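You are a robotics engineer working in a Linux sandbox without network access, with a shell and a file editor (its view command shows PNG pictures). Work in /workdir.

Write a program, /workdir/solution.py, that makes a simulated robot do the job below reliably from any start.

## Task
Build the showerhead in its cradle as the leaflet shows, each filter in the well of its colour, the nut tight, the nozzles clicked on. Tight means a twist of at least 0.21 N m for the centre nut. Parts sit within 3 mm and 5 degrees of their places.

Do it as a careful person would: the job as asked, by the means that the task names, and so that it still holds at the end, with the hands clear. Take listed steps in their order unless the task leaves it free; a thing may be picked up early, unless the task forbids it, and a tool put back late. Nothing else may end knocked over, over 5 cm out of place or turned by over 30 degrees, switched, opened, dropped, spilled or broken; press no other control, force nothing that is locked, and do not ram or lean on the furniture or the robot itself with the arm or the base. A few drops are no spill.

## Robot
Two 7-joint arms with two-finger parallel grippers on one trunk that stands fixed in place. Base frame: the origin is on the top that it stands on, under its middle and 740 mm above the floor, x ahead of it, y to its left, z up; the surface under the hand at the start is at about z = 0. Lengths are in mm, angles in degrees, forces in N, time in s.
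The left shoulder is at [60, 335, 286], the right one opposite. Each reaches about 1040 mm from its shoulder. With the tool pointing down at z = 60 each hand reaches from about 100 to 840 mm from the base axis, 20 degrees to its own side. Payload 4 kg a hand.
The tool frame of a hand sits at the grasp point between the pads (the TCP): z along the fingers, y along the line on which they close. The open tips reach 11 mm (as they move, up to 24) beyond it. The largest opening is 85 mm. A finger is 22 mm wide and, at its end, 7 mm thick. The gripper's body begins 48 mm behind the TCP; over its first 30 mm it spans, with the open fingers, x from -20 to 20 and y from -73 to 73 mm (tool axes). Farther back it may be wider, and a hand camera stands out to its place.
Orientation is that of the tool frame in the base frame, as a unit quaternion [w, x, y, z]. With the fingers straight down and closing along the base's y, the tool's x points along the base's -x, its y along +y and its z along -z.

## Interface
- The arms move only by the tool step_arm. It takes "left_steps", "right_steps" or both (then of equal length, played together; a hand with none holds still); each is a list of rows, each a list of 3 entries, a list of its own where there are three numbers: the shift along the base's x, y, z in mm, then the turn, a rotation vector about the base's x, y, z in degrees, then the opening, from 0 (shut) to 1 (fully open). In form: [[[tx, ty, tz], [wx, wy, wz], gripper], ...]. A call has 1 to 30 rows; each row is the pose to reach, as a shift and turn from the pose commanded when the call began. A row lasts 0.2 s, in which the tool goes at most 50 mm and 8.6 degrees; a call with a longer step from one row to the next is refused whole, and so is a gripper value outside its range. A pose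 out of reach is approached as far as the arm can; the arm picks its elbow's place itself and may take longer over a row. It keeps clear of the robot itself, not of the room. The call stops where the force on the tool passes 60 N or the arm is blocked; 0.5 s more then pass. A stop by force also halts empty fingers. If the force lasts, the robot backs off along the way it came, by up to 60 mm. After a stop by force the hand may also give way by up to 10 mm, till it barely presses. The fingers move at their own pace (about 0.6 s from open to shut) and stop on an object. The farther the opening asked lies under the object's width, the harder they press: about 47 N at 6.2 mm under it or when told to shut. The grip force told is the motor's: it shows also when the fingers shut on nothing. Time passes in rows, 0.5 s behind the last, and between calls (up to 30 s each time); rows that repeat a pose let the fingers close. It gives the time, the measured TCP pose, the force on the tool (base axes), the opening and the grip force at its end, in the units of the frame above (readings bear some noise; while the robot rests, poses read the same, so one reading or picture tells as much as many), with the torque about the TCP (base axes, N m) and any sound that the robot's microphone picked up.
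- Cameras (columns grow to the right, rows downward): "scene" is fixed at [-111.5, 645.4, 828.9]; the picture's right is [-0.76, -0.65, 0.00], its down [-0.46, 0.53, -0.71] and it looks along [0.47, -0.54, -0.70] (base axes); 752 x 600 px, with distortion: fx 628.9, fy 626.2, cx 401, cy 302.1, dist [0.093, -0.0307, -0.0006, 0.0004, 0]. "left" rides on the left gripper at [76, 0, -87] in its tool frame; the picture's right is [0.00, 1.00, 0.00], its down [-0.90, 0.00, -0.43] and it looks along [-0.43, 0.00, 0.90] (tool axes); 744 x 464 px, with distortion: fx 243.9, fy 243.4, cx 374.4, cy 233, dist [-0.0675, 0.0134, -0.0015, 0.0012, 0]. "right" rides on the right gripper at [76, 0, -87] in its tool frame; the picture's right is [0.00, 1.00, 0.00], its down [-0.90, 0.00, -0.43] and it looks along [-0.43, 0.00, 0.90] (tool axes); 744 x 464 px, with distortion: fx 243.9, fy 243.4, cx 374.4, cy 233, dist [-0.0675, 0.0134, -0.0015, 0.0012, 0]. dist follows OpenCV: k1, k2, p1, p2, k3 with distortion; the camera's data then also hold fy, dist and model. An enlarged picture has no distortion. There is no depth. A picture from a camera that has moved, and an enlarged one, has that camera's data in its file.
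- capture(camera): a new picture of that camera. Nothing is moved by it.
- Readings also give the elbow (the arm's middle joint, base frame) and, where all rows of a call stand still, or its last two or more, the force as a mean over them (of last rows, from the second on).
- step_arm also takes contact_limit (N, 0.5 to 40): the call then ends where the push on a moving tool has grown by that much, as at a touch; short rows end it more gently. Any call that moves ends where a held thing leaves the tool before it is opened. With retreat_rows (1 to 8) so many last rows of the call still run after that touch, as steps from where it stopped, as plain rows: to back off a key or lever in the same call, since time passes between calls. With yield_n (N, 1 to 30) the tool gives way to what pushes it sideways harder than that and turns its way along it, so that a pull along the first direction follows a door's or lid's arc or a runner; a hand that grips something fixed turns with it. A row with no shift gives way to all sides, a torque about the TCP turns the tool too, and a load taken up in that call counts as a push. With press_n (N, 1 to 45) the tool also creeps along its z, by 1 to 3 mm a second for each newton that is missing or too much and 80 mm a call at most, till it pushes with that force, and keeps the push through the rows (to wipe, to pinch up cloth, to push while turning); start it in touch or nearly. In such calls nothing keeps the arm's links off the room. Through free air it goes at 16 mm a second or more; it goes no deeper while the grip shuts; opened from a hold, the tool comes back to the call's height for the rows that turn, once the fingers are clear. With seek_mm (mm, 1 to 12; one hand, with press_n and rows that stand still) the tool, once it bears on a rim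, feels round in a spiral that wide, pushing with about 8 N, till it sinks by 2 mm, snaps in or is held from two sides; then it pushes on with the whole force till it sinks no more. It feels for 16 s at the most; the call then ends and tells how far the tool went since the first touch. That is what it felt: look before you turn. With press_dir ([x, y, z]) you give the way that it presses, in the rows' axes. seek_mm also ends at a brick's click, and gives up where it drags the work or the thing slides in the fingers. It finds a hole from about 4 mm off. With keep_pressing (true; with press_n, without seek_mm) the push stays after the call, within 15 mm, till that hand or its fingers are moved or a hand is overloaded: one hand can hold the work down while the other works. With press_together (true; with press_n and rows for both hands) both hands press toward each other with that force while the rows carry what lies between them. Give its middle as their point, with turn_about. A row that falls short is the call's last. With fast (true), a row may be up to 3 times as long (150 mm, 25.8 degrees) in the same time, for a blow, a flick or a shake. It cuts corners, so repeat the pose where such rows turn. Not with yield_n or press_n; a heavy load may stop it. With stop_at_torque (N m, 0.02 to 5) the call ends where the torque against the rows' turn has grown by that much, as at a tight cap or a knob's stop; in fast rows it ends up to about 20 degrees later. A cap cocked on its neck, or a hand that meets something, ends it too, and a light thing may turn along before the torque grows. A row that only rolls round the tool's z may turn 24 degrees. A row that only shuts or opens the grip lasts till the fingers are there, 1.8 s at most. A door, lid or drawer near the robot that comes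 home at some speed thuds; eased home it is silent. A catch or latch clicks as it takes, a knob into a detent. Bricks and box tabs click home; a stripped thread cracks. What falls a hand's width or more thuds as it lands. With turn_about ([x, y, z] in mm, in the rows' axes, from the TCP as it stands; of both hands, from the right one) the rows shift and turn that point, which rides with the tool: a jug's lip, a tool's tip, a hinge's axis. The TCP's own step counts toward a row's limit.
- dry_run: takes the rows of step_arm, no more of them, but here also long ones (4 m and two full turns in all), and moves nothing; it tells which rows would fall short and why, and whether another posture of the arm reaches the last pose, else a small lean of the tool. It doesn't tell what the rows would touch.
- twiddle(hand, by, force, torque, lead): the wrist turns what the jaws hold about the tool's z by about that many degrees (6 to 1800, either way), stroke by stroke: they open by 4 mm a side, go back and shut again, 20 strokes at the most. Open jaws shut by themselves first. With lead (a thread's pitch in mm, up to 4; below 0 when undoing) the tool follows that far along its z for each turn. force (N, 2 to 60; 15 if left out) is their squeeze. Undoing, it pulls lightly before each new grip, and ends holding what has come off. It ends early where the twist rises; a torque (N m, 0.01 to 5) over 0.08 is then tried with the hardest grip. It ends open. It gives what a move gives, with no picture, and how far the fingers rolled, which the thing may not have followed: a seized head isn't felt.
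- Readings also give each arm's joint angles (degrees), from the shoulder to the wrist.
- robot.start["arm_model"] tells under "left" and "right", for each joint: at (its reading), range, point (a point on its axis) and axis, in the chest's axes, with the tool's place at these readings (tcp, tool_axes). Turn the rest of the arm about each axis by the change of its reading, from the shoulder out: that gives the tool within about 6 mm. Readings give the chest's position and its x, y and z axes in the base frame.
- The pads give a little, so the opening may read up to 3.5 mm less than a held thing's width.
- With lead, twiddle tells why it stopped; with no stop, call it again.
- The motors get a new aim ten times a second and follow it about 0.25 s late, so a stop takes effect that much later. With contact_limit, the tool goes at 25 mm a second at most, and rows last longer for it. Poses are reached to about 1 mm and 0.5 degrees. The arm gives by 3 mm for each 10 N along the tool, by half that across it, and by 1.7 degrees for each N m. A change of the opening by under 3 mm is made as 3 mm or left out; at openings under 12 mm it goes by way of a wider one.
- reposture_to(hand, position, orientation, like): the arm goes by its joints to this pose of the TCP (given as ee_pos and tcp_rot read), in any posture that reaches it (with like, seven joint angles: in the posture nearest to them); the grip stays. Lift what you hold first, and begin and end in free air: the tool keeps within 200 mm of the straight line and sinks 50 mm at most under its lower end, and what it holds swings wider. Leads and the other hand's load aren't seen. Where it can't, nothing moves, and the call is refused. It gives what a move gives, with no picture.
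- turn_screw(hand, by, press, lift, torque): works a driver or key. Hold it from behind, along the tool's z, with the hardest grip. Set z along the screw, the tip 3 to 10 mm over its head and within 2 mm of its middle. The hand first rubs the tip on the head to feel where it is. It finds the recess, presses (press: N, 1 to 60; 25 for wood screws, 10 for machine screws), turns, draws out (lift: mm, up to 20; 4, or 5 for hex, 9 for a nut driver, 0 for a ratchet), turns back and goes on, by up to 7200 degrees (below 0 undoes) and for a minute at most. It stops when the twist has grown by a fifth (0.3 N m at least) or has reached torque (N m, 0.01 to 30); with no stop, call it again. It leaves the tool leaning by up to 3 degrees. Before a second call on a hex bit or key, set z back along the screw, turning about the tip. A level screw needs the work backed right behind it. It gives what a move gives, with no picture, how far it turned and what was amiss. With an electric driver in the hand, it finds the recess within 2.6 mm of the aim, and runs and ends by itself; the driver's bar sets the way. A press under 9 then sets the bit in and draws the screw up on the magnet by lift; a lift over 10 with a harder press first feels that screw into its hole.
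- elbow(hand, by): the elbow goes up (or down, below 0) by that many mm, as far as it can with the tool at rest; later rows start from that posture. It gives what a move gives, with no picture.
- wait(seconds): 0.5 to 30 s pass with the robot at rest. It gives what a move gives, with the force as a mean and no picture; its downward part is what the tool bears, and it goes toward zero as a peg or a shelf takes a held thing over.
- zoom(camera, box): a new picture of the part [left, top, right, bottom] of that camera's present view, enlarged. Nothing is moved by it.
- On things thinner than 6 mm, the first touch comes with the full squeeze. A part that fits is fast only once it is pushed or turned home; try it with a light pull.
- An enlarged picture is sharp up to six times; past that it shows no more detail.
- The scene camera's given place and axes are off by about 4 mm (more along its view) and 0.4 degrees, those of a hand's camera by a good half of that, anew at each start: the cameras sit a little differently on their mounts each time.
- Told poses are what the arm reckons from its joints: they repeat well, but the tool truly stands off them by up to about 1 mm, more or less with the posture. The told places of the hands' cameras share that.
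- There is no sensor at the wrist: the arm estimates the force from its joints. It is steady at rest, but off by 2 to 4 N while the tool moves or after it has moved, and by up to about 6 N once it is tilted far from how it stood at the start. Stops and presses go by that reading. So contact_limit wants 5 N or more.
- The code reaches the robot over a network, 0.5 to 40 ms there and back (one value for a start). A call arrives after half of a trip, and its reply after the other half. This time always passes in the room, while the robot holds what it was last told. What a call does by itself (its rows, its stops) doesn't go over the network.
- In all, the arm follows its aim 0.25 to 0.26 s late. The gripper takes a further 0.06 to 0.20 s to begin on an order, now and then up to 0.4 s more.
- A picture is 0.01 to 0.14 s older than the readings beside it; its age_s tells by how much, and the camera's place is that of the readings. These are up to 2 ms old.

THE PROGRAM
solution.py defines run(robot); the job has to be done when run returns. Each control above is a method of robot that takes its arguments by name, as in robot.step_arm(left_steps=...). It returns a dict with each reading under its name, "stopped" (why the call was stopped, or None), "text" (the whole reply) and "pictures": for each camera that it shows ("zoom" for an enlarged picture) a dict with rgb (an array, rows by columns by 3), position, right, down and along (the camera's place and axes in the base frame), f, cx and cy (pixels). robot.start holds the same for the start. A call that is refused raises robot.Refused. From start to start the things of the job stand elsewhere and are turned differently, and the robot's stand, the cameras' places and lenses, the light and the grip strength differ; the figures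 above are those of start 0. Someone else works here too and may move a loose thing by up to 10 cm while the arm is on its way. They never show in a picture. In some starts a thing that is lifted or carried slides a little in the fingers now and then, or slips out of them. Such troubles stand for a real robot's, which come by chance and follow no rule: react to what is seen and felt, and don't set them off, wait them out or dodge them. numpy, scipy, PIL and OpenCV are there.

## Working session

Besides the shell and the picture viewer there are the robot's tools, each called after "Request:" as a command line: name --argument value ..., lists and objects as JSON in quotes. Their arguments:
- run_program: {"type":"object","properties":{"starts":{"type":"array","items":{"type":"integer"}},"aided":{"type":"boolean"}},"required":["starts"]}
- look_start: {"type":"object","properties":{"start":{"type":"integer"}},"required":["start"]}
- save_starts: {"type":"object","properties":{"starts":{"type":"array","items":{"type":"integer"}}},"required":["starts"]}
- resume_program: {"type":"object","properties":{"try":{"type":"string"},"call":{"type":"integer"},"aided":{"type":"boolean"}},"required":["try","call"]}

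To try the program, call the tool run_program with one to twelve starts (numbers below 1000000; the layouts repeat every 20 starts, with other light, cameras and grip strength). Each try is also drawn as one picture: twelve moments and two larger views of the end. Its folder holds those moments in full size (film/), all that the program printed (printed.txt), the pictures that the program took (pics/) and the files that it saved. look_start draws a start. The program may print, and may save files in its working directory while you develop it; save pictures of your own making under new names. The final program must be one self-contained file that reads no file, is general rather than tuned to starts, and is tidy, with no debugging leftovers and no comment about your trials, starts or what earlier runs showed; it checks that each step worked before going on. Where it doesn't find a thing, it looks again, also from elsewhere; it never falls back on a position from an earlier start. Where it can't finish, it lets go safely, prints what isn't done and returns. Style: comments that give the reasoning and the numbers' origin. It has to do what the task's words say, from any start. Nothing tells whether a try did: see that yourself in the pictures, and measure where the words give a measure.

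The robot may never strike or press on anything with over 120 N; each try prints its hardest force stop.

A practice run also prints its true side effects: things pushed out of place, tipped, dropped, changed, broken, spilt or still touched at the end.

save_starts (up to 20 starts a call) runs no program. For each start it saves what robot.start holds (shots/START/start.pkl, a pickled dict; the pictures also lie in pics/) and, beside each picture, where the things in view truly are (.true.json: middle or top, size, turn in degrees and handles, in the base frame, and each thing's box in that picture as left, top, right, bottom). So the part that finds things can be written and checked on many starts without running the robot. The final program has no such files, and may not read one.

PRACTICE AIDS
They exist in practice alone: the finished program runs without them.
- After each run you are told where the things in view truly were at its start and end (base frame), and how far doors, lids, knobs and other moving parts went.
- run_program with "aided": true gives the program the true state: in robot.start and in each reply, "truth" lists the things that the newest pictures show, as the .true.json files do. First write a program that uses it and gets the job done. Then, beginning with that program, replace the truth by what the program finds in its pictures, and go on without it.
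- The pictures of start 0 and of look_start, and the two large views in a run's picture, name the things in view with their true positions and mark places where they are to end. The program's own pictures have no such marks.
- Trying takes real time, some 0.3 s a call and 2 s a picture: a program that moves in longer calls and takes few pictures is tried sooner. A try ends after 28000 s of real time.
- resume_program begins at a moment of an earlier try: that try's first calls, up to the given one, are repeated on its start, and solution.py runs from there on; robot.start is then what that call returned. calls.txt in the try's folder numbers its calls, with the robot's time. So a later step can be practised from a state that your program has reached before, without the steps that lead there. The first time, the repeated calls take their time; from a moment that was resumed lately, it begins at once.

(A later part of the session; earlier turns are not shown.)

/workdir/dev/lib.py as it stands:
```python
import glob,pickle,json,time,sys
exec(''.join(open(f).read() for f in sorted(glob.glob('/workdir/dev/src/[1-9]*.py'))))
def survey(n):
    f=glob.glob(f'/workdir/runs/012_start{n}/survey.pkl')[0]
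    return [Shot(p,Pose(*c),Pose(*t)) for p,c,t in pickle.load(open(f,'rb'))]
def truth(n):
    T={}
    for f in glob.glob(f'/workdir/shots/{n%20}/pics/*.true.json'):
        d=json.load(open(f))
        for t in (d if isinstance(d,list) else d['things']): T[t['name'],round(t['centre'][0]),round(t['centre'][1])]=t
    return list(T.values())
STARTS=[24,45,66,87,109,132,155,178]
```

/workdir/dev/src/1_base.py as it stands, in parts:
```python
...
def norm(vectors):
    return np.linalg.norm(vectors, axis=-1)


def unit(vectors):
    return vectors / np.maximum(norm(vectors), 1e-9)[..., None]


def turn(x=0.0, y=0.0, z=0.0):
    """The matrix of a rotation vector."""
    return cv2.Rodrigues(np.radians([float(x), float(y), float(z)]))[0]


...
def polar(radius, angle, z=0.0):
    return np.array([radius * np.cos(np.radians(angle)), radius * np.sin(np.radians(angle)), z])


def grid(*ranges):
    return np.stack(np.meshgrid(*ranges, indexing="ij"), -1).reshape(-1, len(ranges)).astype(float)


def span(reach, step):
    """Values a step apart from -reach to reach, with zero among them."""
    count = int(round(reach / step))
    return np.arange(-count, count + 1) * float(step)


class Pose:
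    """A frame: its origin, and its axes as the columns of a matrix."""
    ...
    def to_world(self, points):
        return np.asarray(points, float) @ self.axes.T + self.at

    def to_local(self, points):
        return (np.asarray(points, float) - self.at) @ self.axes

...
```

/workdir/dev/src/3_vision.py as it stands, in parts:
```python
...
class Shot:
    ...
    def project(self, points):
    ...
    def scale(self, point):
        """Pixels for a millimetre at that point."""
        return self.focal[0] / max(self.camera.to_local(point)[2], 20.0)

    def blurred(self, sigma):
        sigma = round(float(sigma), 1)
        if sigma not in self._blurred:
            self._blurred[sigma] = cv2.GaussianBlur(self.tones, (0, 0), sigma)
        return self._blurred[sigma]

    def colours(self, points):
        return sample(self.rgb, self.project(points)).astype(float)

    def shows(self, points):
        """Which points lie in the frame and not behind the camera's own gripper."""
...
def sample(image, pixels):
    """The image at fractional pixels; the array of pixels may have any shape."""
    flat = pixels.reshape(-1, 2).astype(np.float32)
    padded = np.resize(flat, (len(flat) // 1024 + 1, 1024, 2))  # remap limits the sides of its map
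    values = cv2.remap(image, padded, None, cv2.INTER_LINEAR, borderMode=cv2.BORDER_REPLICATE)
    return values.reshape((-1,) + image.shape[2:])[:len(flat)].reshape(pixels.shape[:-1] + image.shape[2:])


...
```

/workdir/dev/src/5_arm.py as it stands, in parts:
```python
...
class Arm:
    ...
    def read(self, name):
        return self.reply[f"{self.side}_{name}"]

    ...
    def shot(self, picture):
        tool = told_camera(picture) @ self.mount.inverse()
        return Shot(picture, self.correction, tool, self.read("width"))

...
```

View /tmp/m.png

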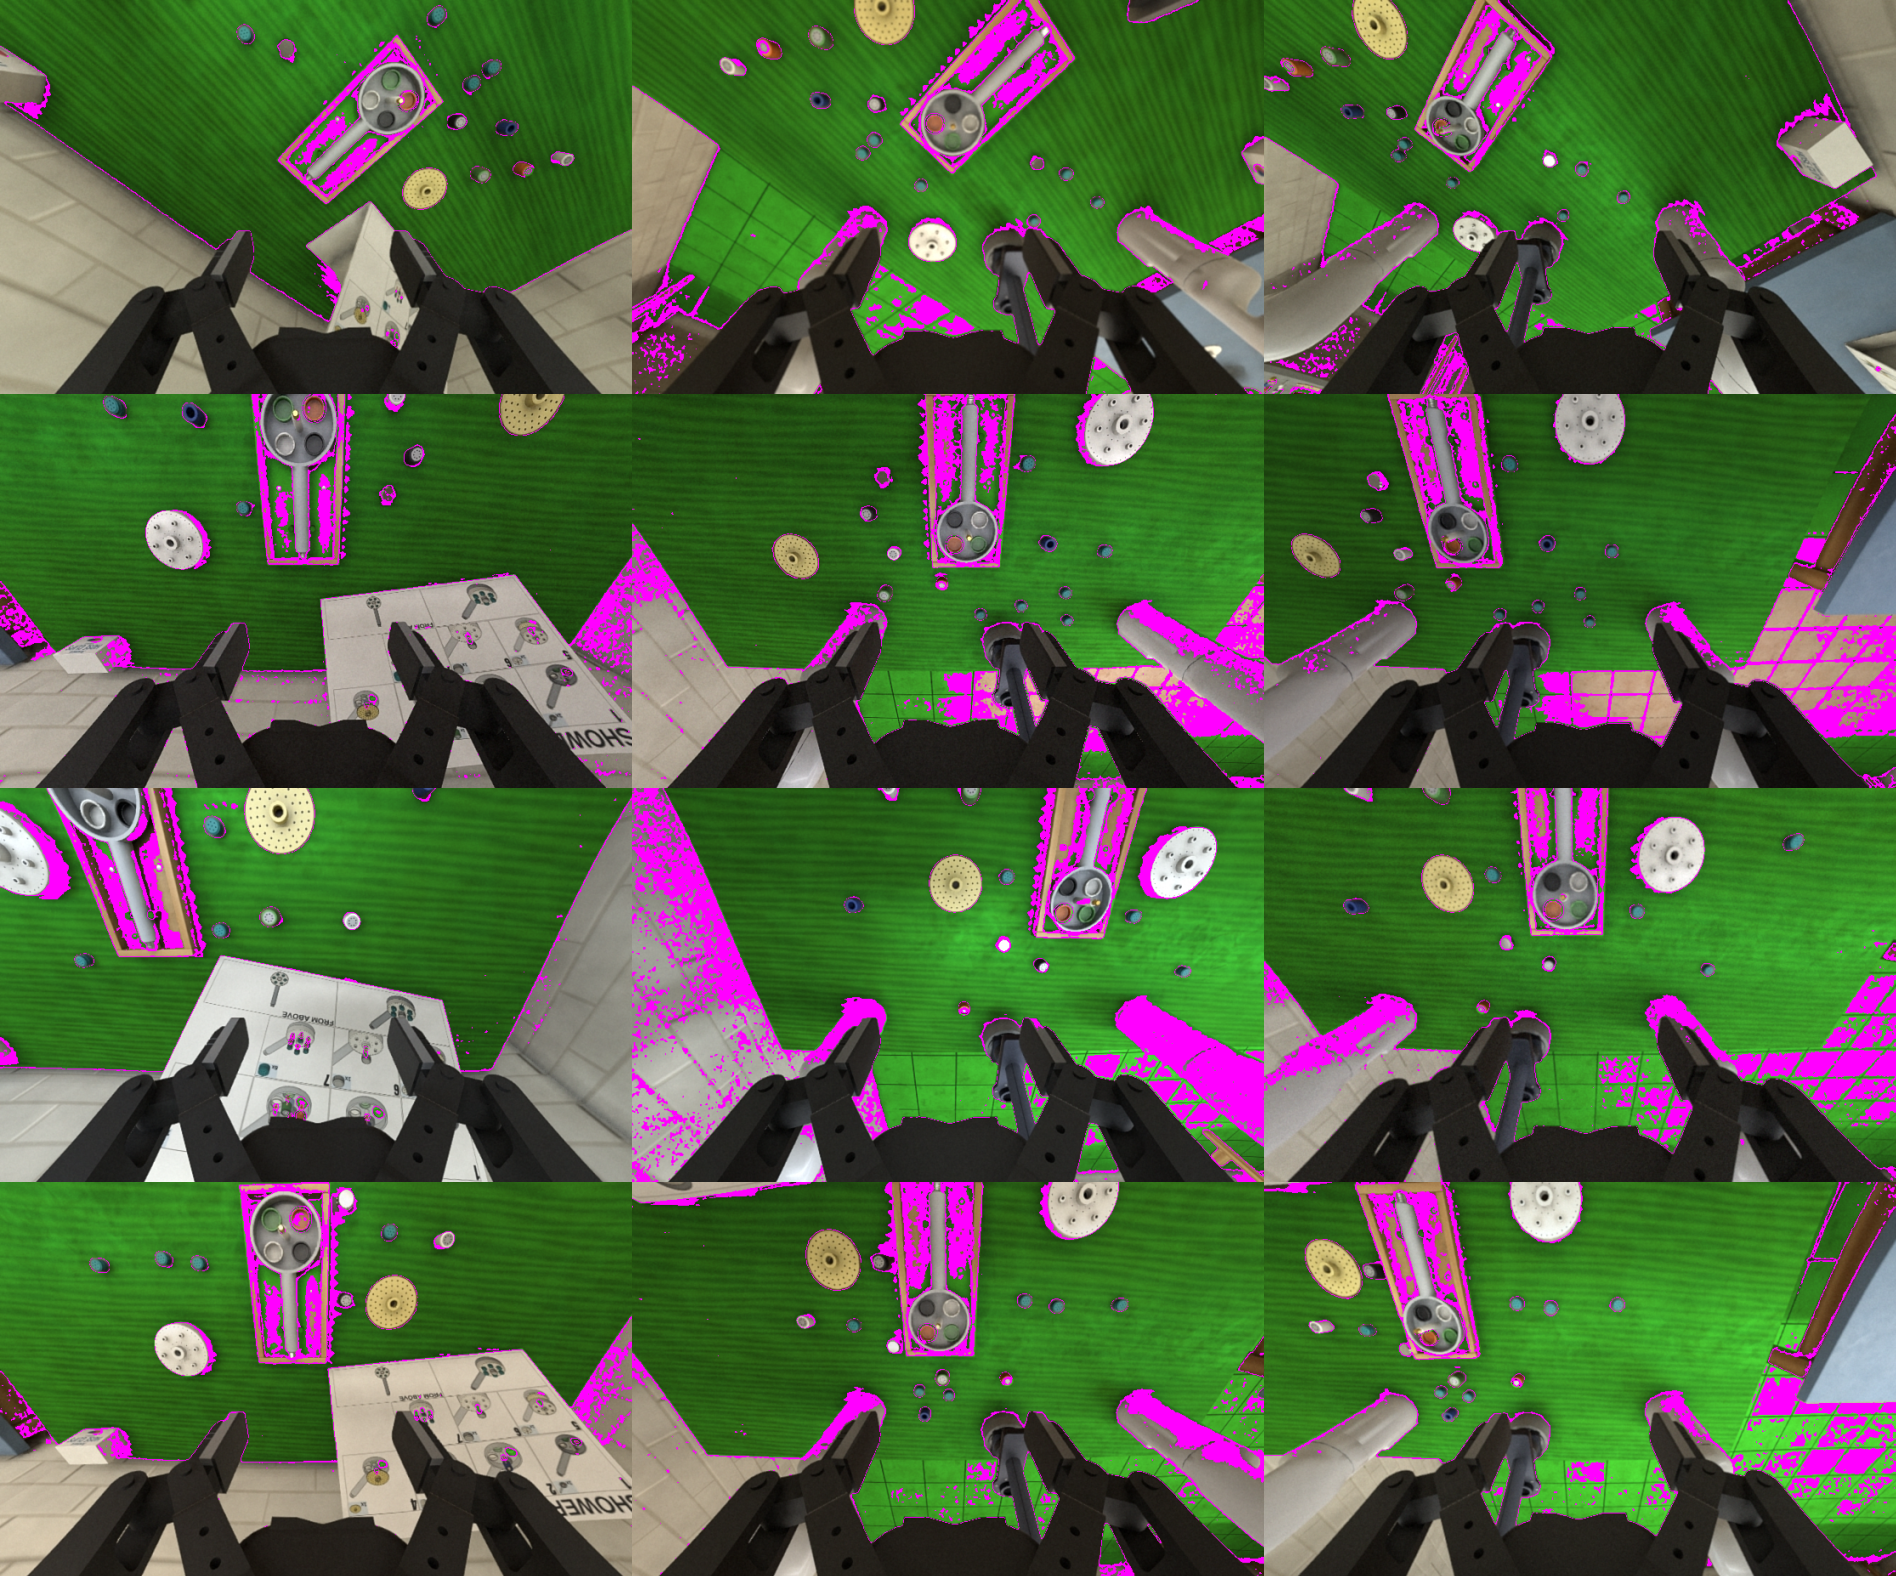

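```bash
cd /workdir && cat > /tmp/c.py <<'EOF'
exec(open('/workdir/dev/lib.py').read())
rows=[]
for n,ks in((87,(1,3,6)),(155,(1,3,5))):
    B=[t for t in truth(n) if t['name']=='showerhead body'][0]; print(B)
    body=Pose(np.r_[B['centre'][:2],0]-polar(74.3,B['yaw']+90),turn(z=B['yaw']+90)); S=survey(n); r=[]
    for k in ks:
        xs,ys=np.arange(-100,260,.4),np.arange(-100,100,.4)
        im=S[k].colours(body.to_world(grid(xs,ys,[32]))).reshape(len(xs),len(ys),3).transpose(1,0,2).astype(np.uint8).copy()
        for x in range(-100,260,20):
            for y in range(-100,100,20): cv2.circle(im,(int((x+100)/.4),int((y+100)/.4)),1 if x%100 or y else 3,(0,255,255),-1)
        r.append(im)
    rows.append(np.vstack(r))
cv2.imwrite('/tmp/m.png',cv2.resize(np.hstack(rows)[...,::-1],None,fx=.75,fy=.75,interpolation=cv2.INTER_AREA))
EOF
python3 /tmp/c.py
```

```text
{'name': 'showerhead body', 'centre': [350.0, 75.0, 48.0], 'size': [110.0, 259.0, 71.0], 'yaw': -135.0, 'tilt': 0, 'foot_top_z': [12.0, 83.0], 'box': [74, 62, 165, 208]}
{'name': 'showerhead body', 'centre': [420.0, 145.0, 48.0], 'size': [110.0, 259.0, 71.0], 'yaw': -135.0, 'tilt': 0, 'foot_top_z': [12.0, 83.0], 'box': [144, 152, 224, 256]}
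```

View /tmp/m.png

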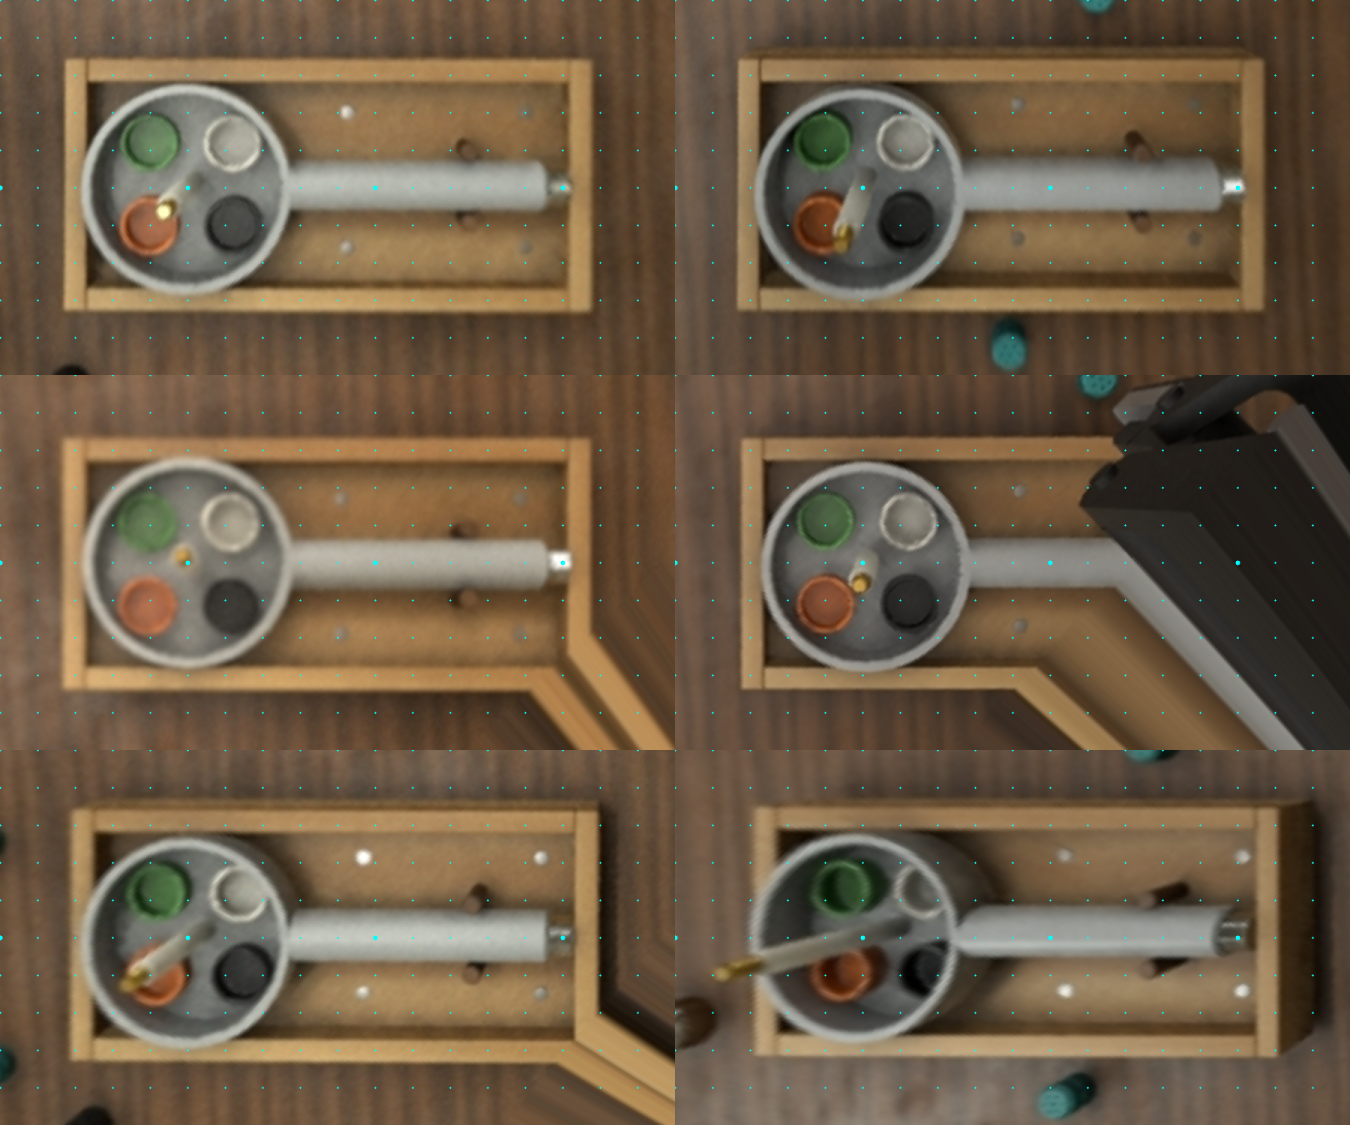

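```bash
cd /workdir && cat > dev/src/4_finding.py <<'EOF'

# --------------------------------------------------------------------- finding things in wide pictures

class Overview:
    """A wide picture, laid flat on the table, with the table's own colour learnt from it."""
    CELL = 2.5

    def __init__(self, shot):
        self.shot = shot
        self.foot = shot.camera.at * [1, 1, 0]
        self.reach = 1.4 * shot.camera.at[2]  # beyond 55 degrees from the vertical, things hide each other
        spots = self.foot + grid(span(self.reach, 8), span(self.reach, 8), [0])
        tones = sample(shot.blurred(1.0), shot.project(spots[shot.shows(spots)]))
        # The top is brown, unlike the walls and the leaflet: begin with the brown spots' median.
        tones = tones[(tones[:, 0] - tones[:, 2] > 0.2) | (tones[:, 0] - tones[:, 2] > np.median(tones[:, 0] - tones[:, 2]))]
        away = norm(tones - np.median(tones, 0))
        wood = away <= np.median(away)
        for _ in range(4):
            self.wood = tones[wood].mean(0)
            spread = np.cov(tones[wood].T) + 0.012 ** 2 * np.eye(3) + 0.1 ** 2  # with grain, and shade
            self.whiten = np.linalg.cholesky(np.linalg.inv(spread)).astype(np.float32)
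            wood = norm((tones - self.wood) @ self.whiten) < 2.8
        self.strangeness = norm((shot.blurred(1.0) - self.wood) @ self.whiten)  # in standard deviations

    def sees_table(self, points):
        """Through which points the camera sees a patch of bare table."""
        bare = cv2.morphologyEx((self.strangeness < 3).astype(np.uint8), cv2.MORPH_OPEN, np.ones((9, 9), np.uint8))
        return (sample(bare * 255, self.shot.project(points)) > 250) & self.shot.shows(points)

    def blobs(self, radius, height):
        """Spots of about that radius that differ from their surroundings nearly all round, the plainest first."""
        cell = self.CELL * (1 if radius < 20 else 2)
        line = span(self.reach + 3 * radius, cell)
        spots = (self.foot + grid(line, line, [height])).reshape(len(line), len(line), 3)
        pixels, seen = self.shot.project(spots), self.shot.shows(spots)
        # Chrome mirrors the table, so its mean colour is little apart; its mean strangeness still is.
        flat = np.dstack([sample(self.shot.tones, pixels) @ self.whiten, 1.5 * sample(self.strangeness, pixels).clip(1.5, 5)])
        inside, outside = (cv2.GaussianBlur(flat, (0, 0), sigma / cell) for sigma in (0.45 * radius, 0.25 * radius))
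        contrasts = [norm(inside - np.roll(outside, np.round(polar((1.3 * radius + 14) / cell, angle)[:2]).astype(int), (0, 1)))
                     for angle in range(0, 360, 30)]
        score = np.sort(contrasts, 0)[1] * seen
        peak = score == cv2.dilate(score, np.ones((2 * int(1.3 * radius / cell) + 1,) * 2, np.uint8))
        peak &= (score > 2) & (norm((spots - self.foot)[..., :2]) < self.reach)
        peak &= cv2.erode(seen.astype(np.uint8), np.ones((2 * int(0.8 * radius / cell) + 1,) * 2, np.uint8)) > 0
        order = np.argsort(-score[peak])
        return spots[peak][order], score[peak][order]

EOF
cat > /tmp/d.py <<'EOF'
exec(open('/workdir/dev/lib.py').read())
from collections import defaultdict
res=defaultdict(list); F=defaultdict(list); ims=[]; t0=time.time(); N=0
for n in STARTS:
    T=truth(n); B=[t for t in T if t['name']=='showerhead body'][0]
    body=Pose(np.r_[B['centre'][:2],0]-polar(74.3,B['yaw']+90),turn(z=B['yaw']+90)); B['centre']=[*body.at[:2],30]
    for k,s in enumerate(survey(n)):
        if k in(2,5): continue
        N+=1; o=Overview(s); im=s.rgb.copy()
        for big,(r,z) in enumerate(((12,12),(50,20))):
            P,sc=o.blobs(r,z); used=np.zeros(len(P),bool)
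            for t in T:
                c=np.array(t['centre'],float)
                if t['name'] in('shower leaflet','hose clips box'): continue
                d=norm((P-c)[:,:2]) if len(P) else np.array([999])
                if (t['size'][0]>50)!=big:
                    if not big: used|=d<55
                    continue
                if len(P): used|=d<r*1.5
                if s.shows(c+np.array([polar(r+3,a) for a in range(0,360,45)])).all() and norm((c-o.foot)[:2])<o.reach-10:
                    i=d.argmin(); res[t['name']].append((sc[i],d[i]) if d[i]<r*1.3 else (0,np.nan))
            for p,c,u in zip(P,sc,used):
                l=body.to_local(p); incr=abs(l[1])<70 and -70<l[0]<220
                ring=o.sees_table(p*[1,1,0]+np.array([polar(2*r+15,a) for a in range(0,360,15)])).mean()
                if not u and not(incr and not big) and ring>0.2: F[big].append(c)
                cv2.circle(im,tuple(int(v) for v in s.project(p)),int(r*s.scale(p))+3,(0,255,0) if u else (255,0,0) if ring>.2 else (0,0,255),1)
        if k in(0,3) and n in(24,87,178): ims.append(im)
print('time',(time.time()-t0)/N)
for k,v in res.items():
    v=np.array(v); print(k,len(v),'miss',(v[:,0]==0).sum(),'score',np.percentile(v[v[:,0]>0,0],[0,10,50]).round(1),'err',np.nanpercentile(v[:,1],[50,90,100]).round(1))
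for b in F: print('false',b,len(F[b])/N,np.percentile(F[b],[25,50,75,90]).round(1))
cv2.imwrite('/tmp/m.png',np.vstack([np.hstack(ims[i:i+2]) for i in(0,2,4)])[...,::-1])
EOF
python3 /tmp/d.py
```

```text
time 0.4316939413547516
post seal 27 miss 0 score [11.3 13.9 17. ] err [3.7 5.2 8.3]
carbon filter 31 miss 0 score [4.7 5.5 7.9] err [ 6.3 11.6 14.7]
nozzle 160 miss 0 score [ 3.3 19.  22.9] err [ 3.5  7.4 14.4]
centre nut 35 miss 0 score [2.1 4.  6.1] err [3.3 6.4 7.3]
spray plate 25 miss 0 score [5.4 5.9 6.7] err [ 7.1 10.8 12.6]
cotton filter 27 miss 0 score [4.8 5.3 7.3] err [ 3.5  7.7 13.1]
citrus filter 20 miss 0 score [5.1 6.2 8. ] err [ 7.9 10.1 10.8]
mineral filter 26 miss 0 score [ 7.2 10.  17.9] err [ 5.9  8.5 11.8]
diffuser disc 25 miss 0 score [8.2 8.6 9. ] err [10.5 19.7 25.7]
showerhead body 26 miss 1 score [4.2 4.5 5.6] err [ 8.3 17.4 36.4]
false 0 33.75 [2.8 3.3 4.  4.6]
false 1 6.458333333333333 [2.9 3.5 4.1 4.5]
```

View /tmp/m.png

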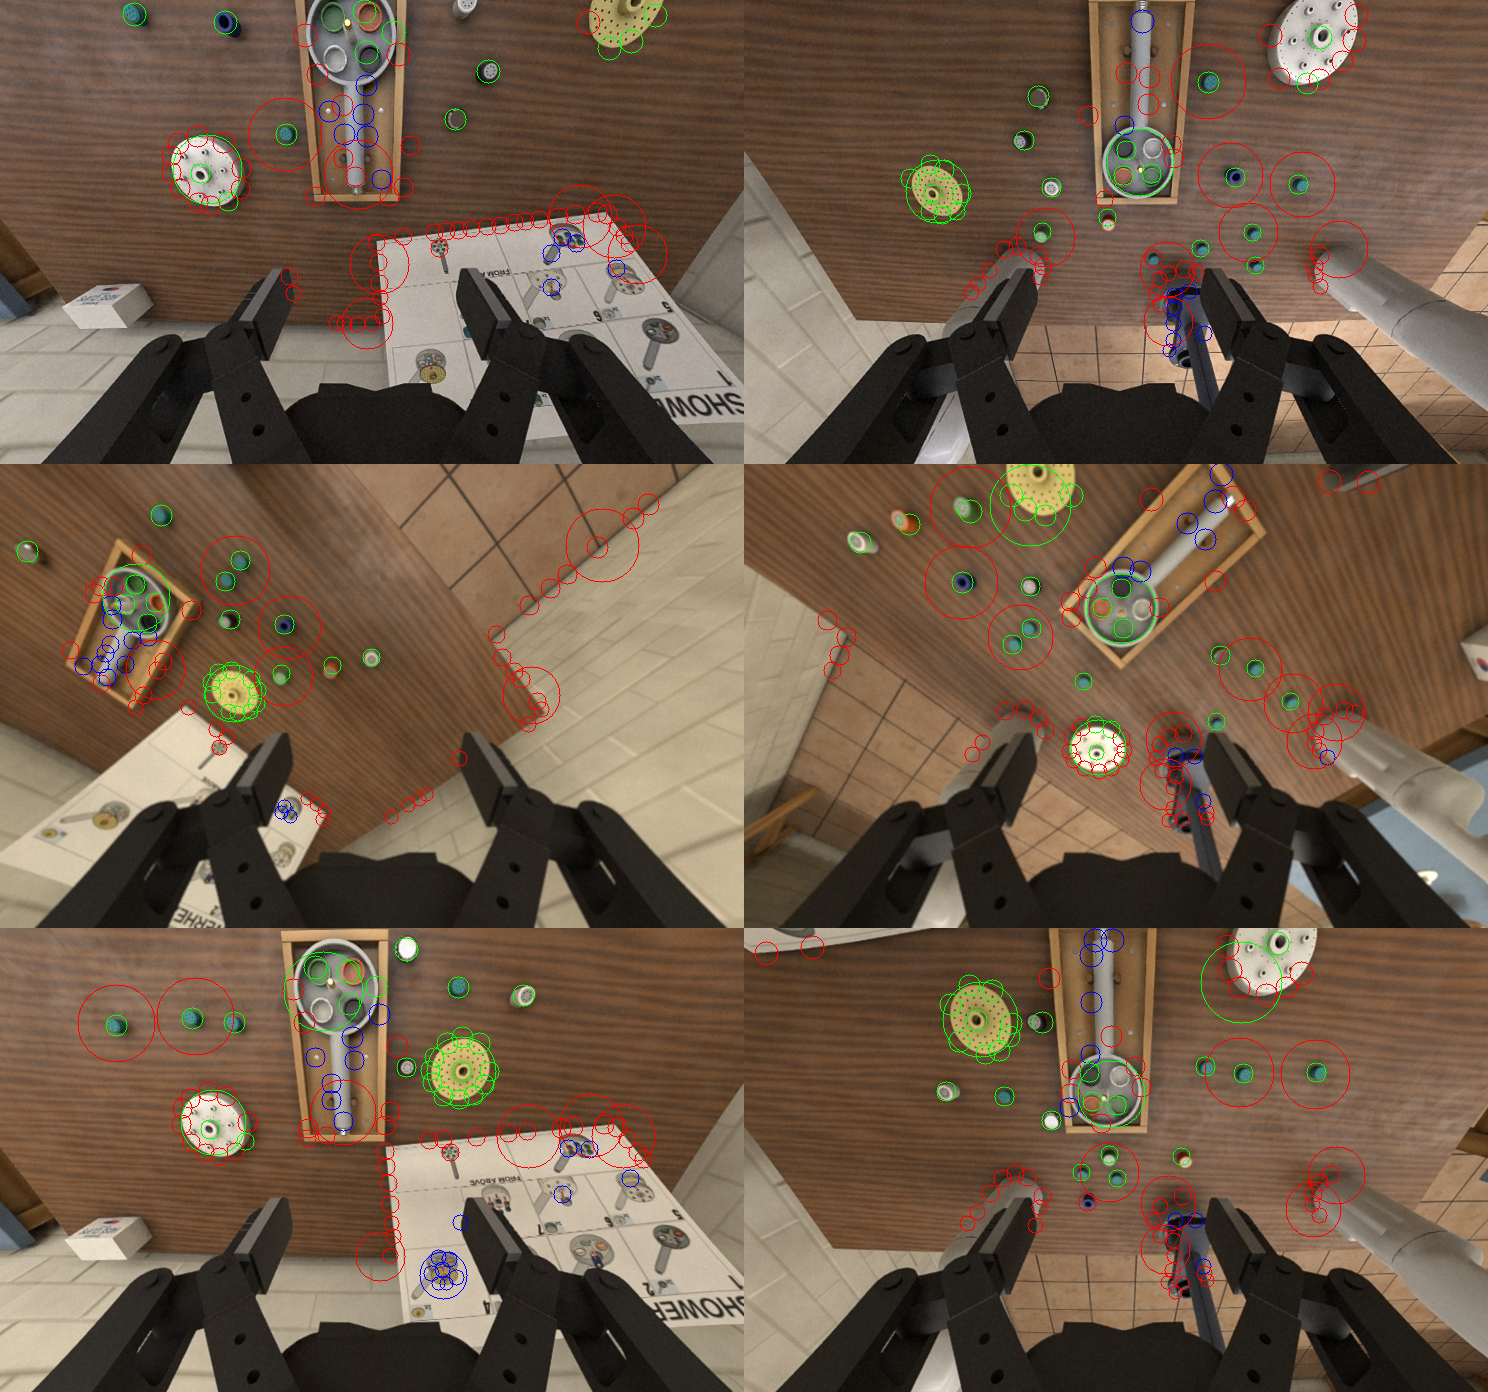

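```bash
cd /workdir && python3 - <<'EOF'
p='dev/src/4_finding.py'; s=open(p).read()
a=s.index("        # Chrome mirrors"); b=s.index("        peak = score ==")
s=s[:a]+'''        colour = (sample(self.shot.tones, pixels) - self.wood) @ self.whiten
        colour /= np.maximum(norm(colour) / 8, 1)[..., None]  # or a gaudy small thing passes for a large one
        # Chrome mirrors the table, so its mean colour is little apart; its mean strangeness still is.
        flat = np.dstack([colour, 1.5 * sample(self.strangeness, pixels).clip(1.5, 5)])
        inside, outside = (cv2.GaussianBlur(flat, (0, 0), sigma / cell) for sigma in (0.45 * radius, 0.25 * radius))
        steps = [np.round(polar((1.3 * radius + 14) / cell, angle)[:2]).astype(int) for angle in range(0, 360, 30)]
        contrasts = np.array([inside - np.roll(outside, step, (0, 1)) for step in steps])
        # Taken along their mean direction, so that an edge, which lies between its two sides, scores nothing.
        score = np.sort((contrasts * unit(contrasts.mean(0))).sum(-1), 0)[1:4].mean(0) * seen
'''+s[b:]
s=s.replace("score > 2","score > 1.5")
open(p,'w').write(s)
EOF
python3 /tmp/d.py
```

```text
time 0.49319297075271606
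post seal 27 miss 0 score [4.6 6.7 8.5] err [2.4 4.4 6.4]
carbon filter 31 miss 1 score [4.9 5.5 7.5] err [ 3.7 10.9 13.6]
nozzle 160 miss 0 score [2.4 7.2 8.6] err [ 3.5  8.1 14.4]
centre nut 35 miss 2 score [3.1 4.3 6.2] err [2.9 6.2 7.5]
spray plate 25 miss 0 score [5.  5.6 6.7] err [ 6.3 10.9 12.6]
cotton filter 27 miss 0 score [5.  5.6 7.3] err [ 3.5  7.6 12.5]
citrus filter 20 miss 0 score [4.9 5.7 7.1] err [ 8.4  9.8 10.6]
mineral filter 26 miss 0 score [4.9 5.2 7.6] err [ 4.   8.4 11.8]
diffuser disc 25 miss 0 score [7.5 7.8 8.2] err [10.3 20.6 25. ]
showerhead body 26 miss 0 score [3.5 3.9 4.6] err [ 8.5 15.5 20. ]
false 0 6.854166666666667 [1.7 2.  2.5 3.4]
false 1 3.2083333333333335 [1.8 2.2 2.7 3.5]
```

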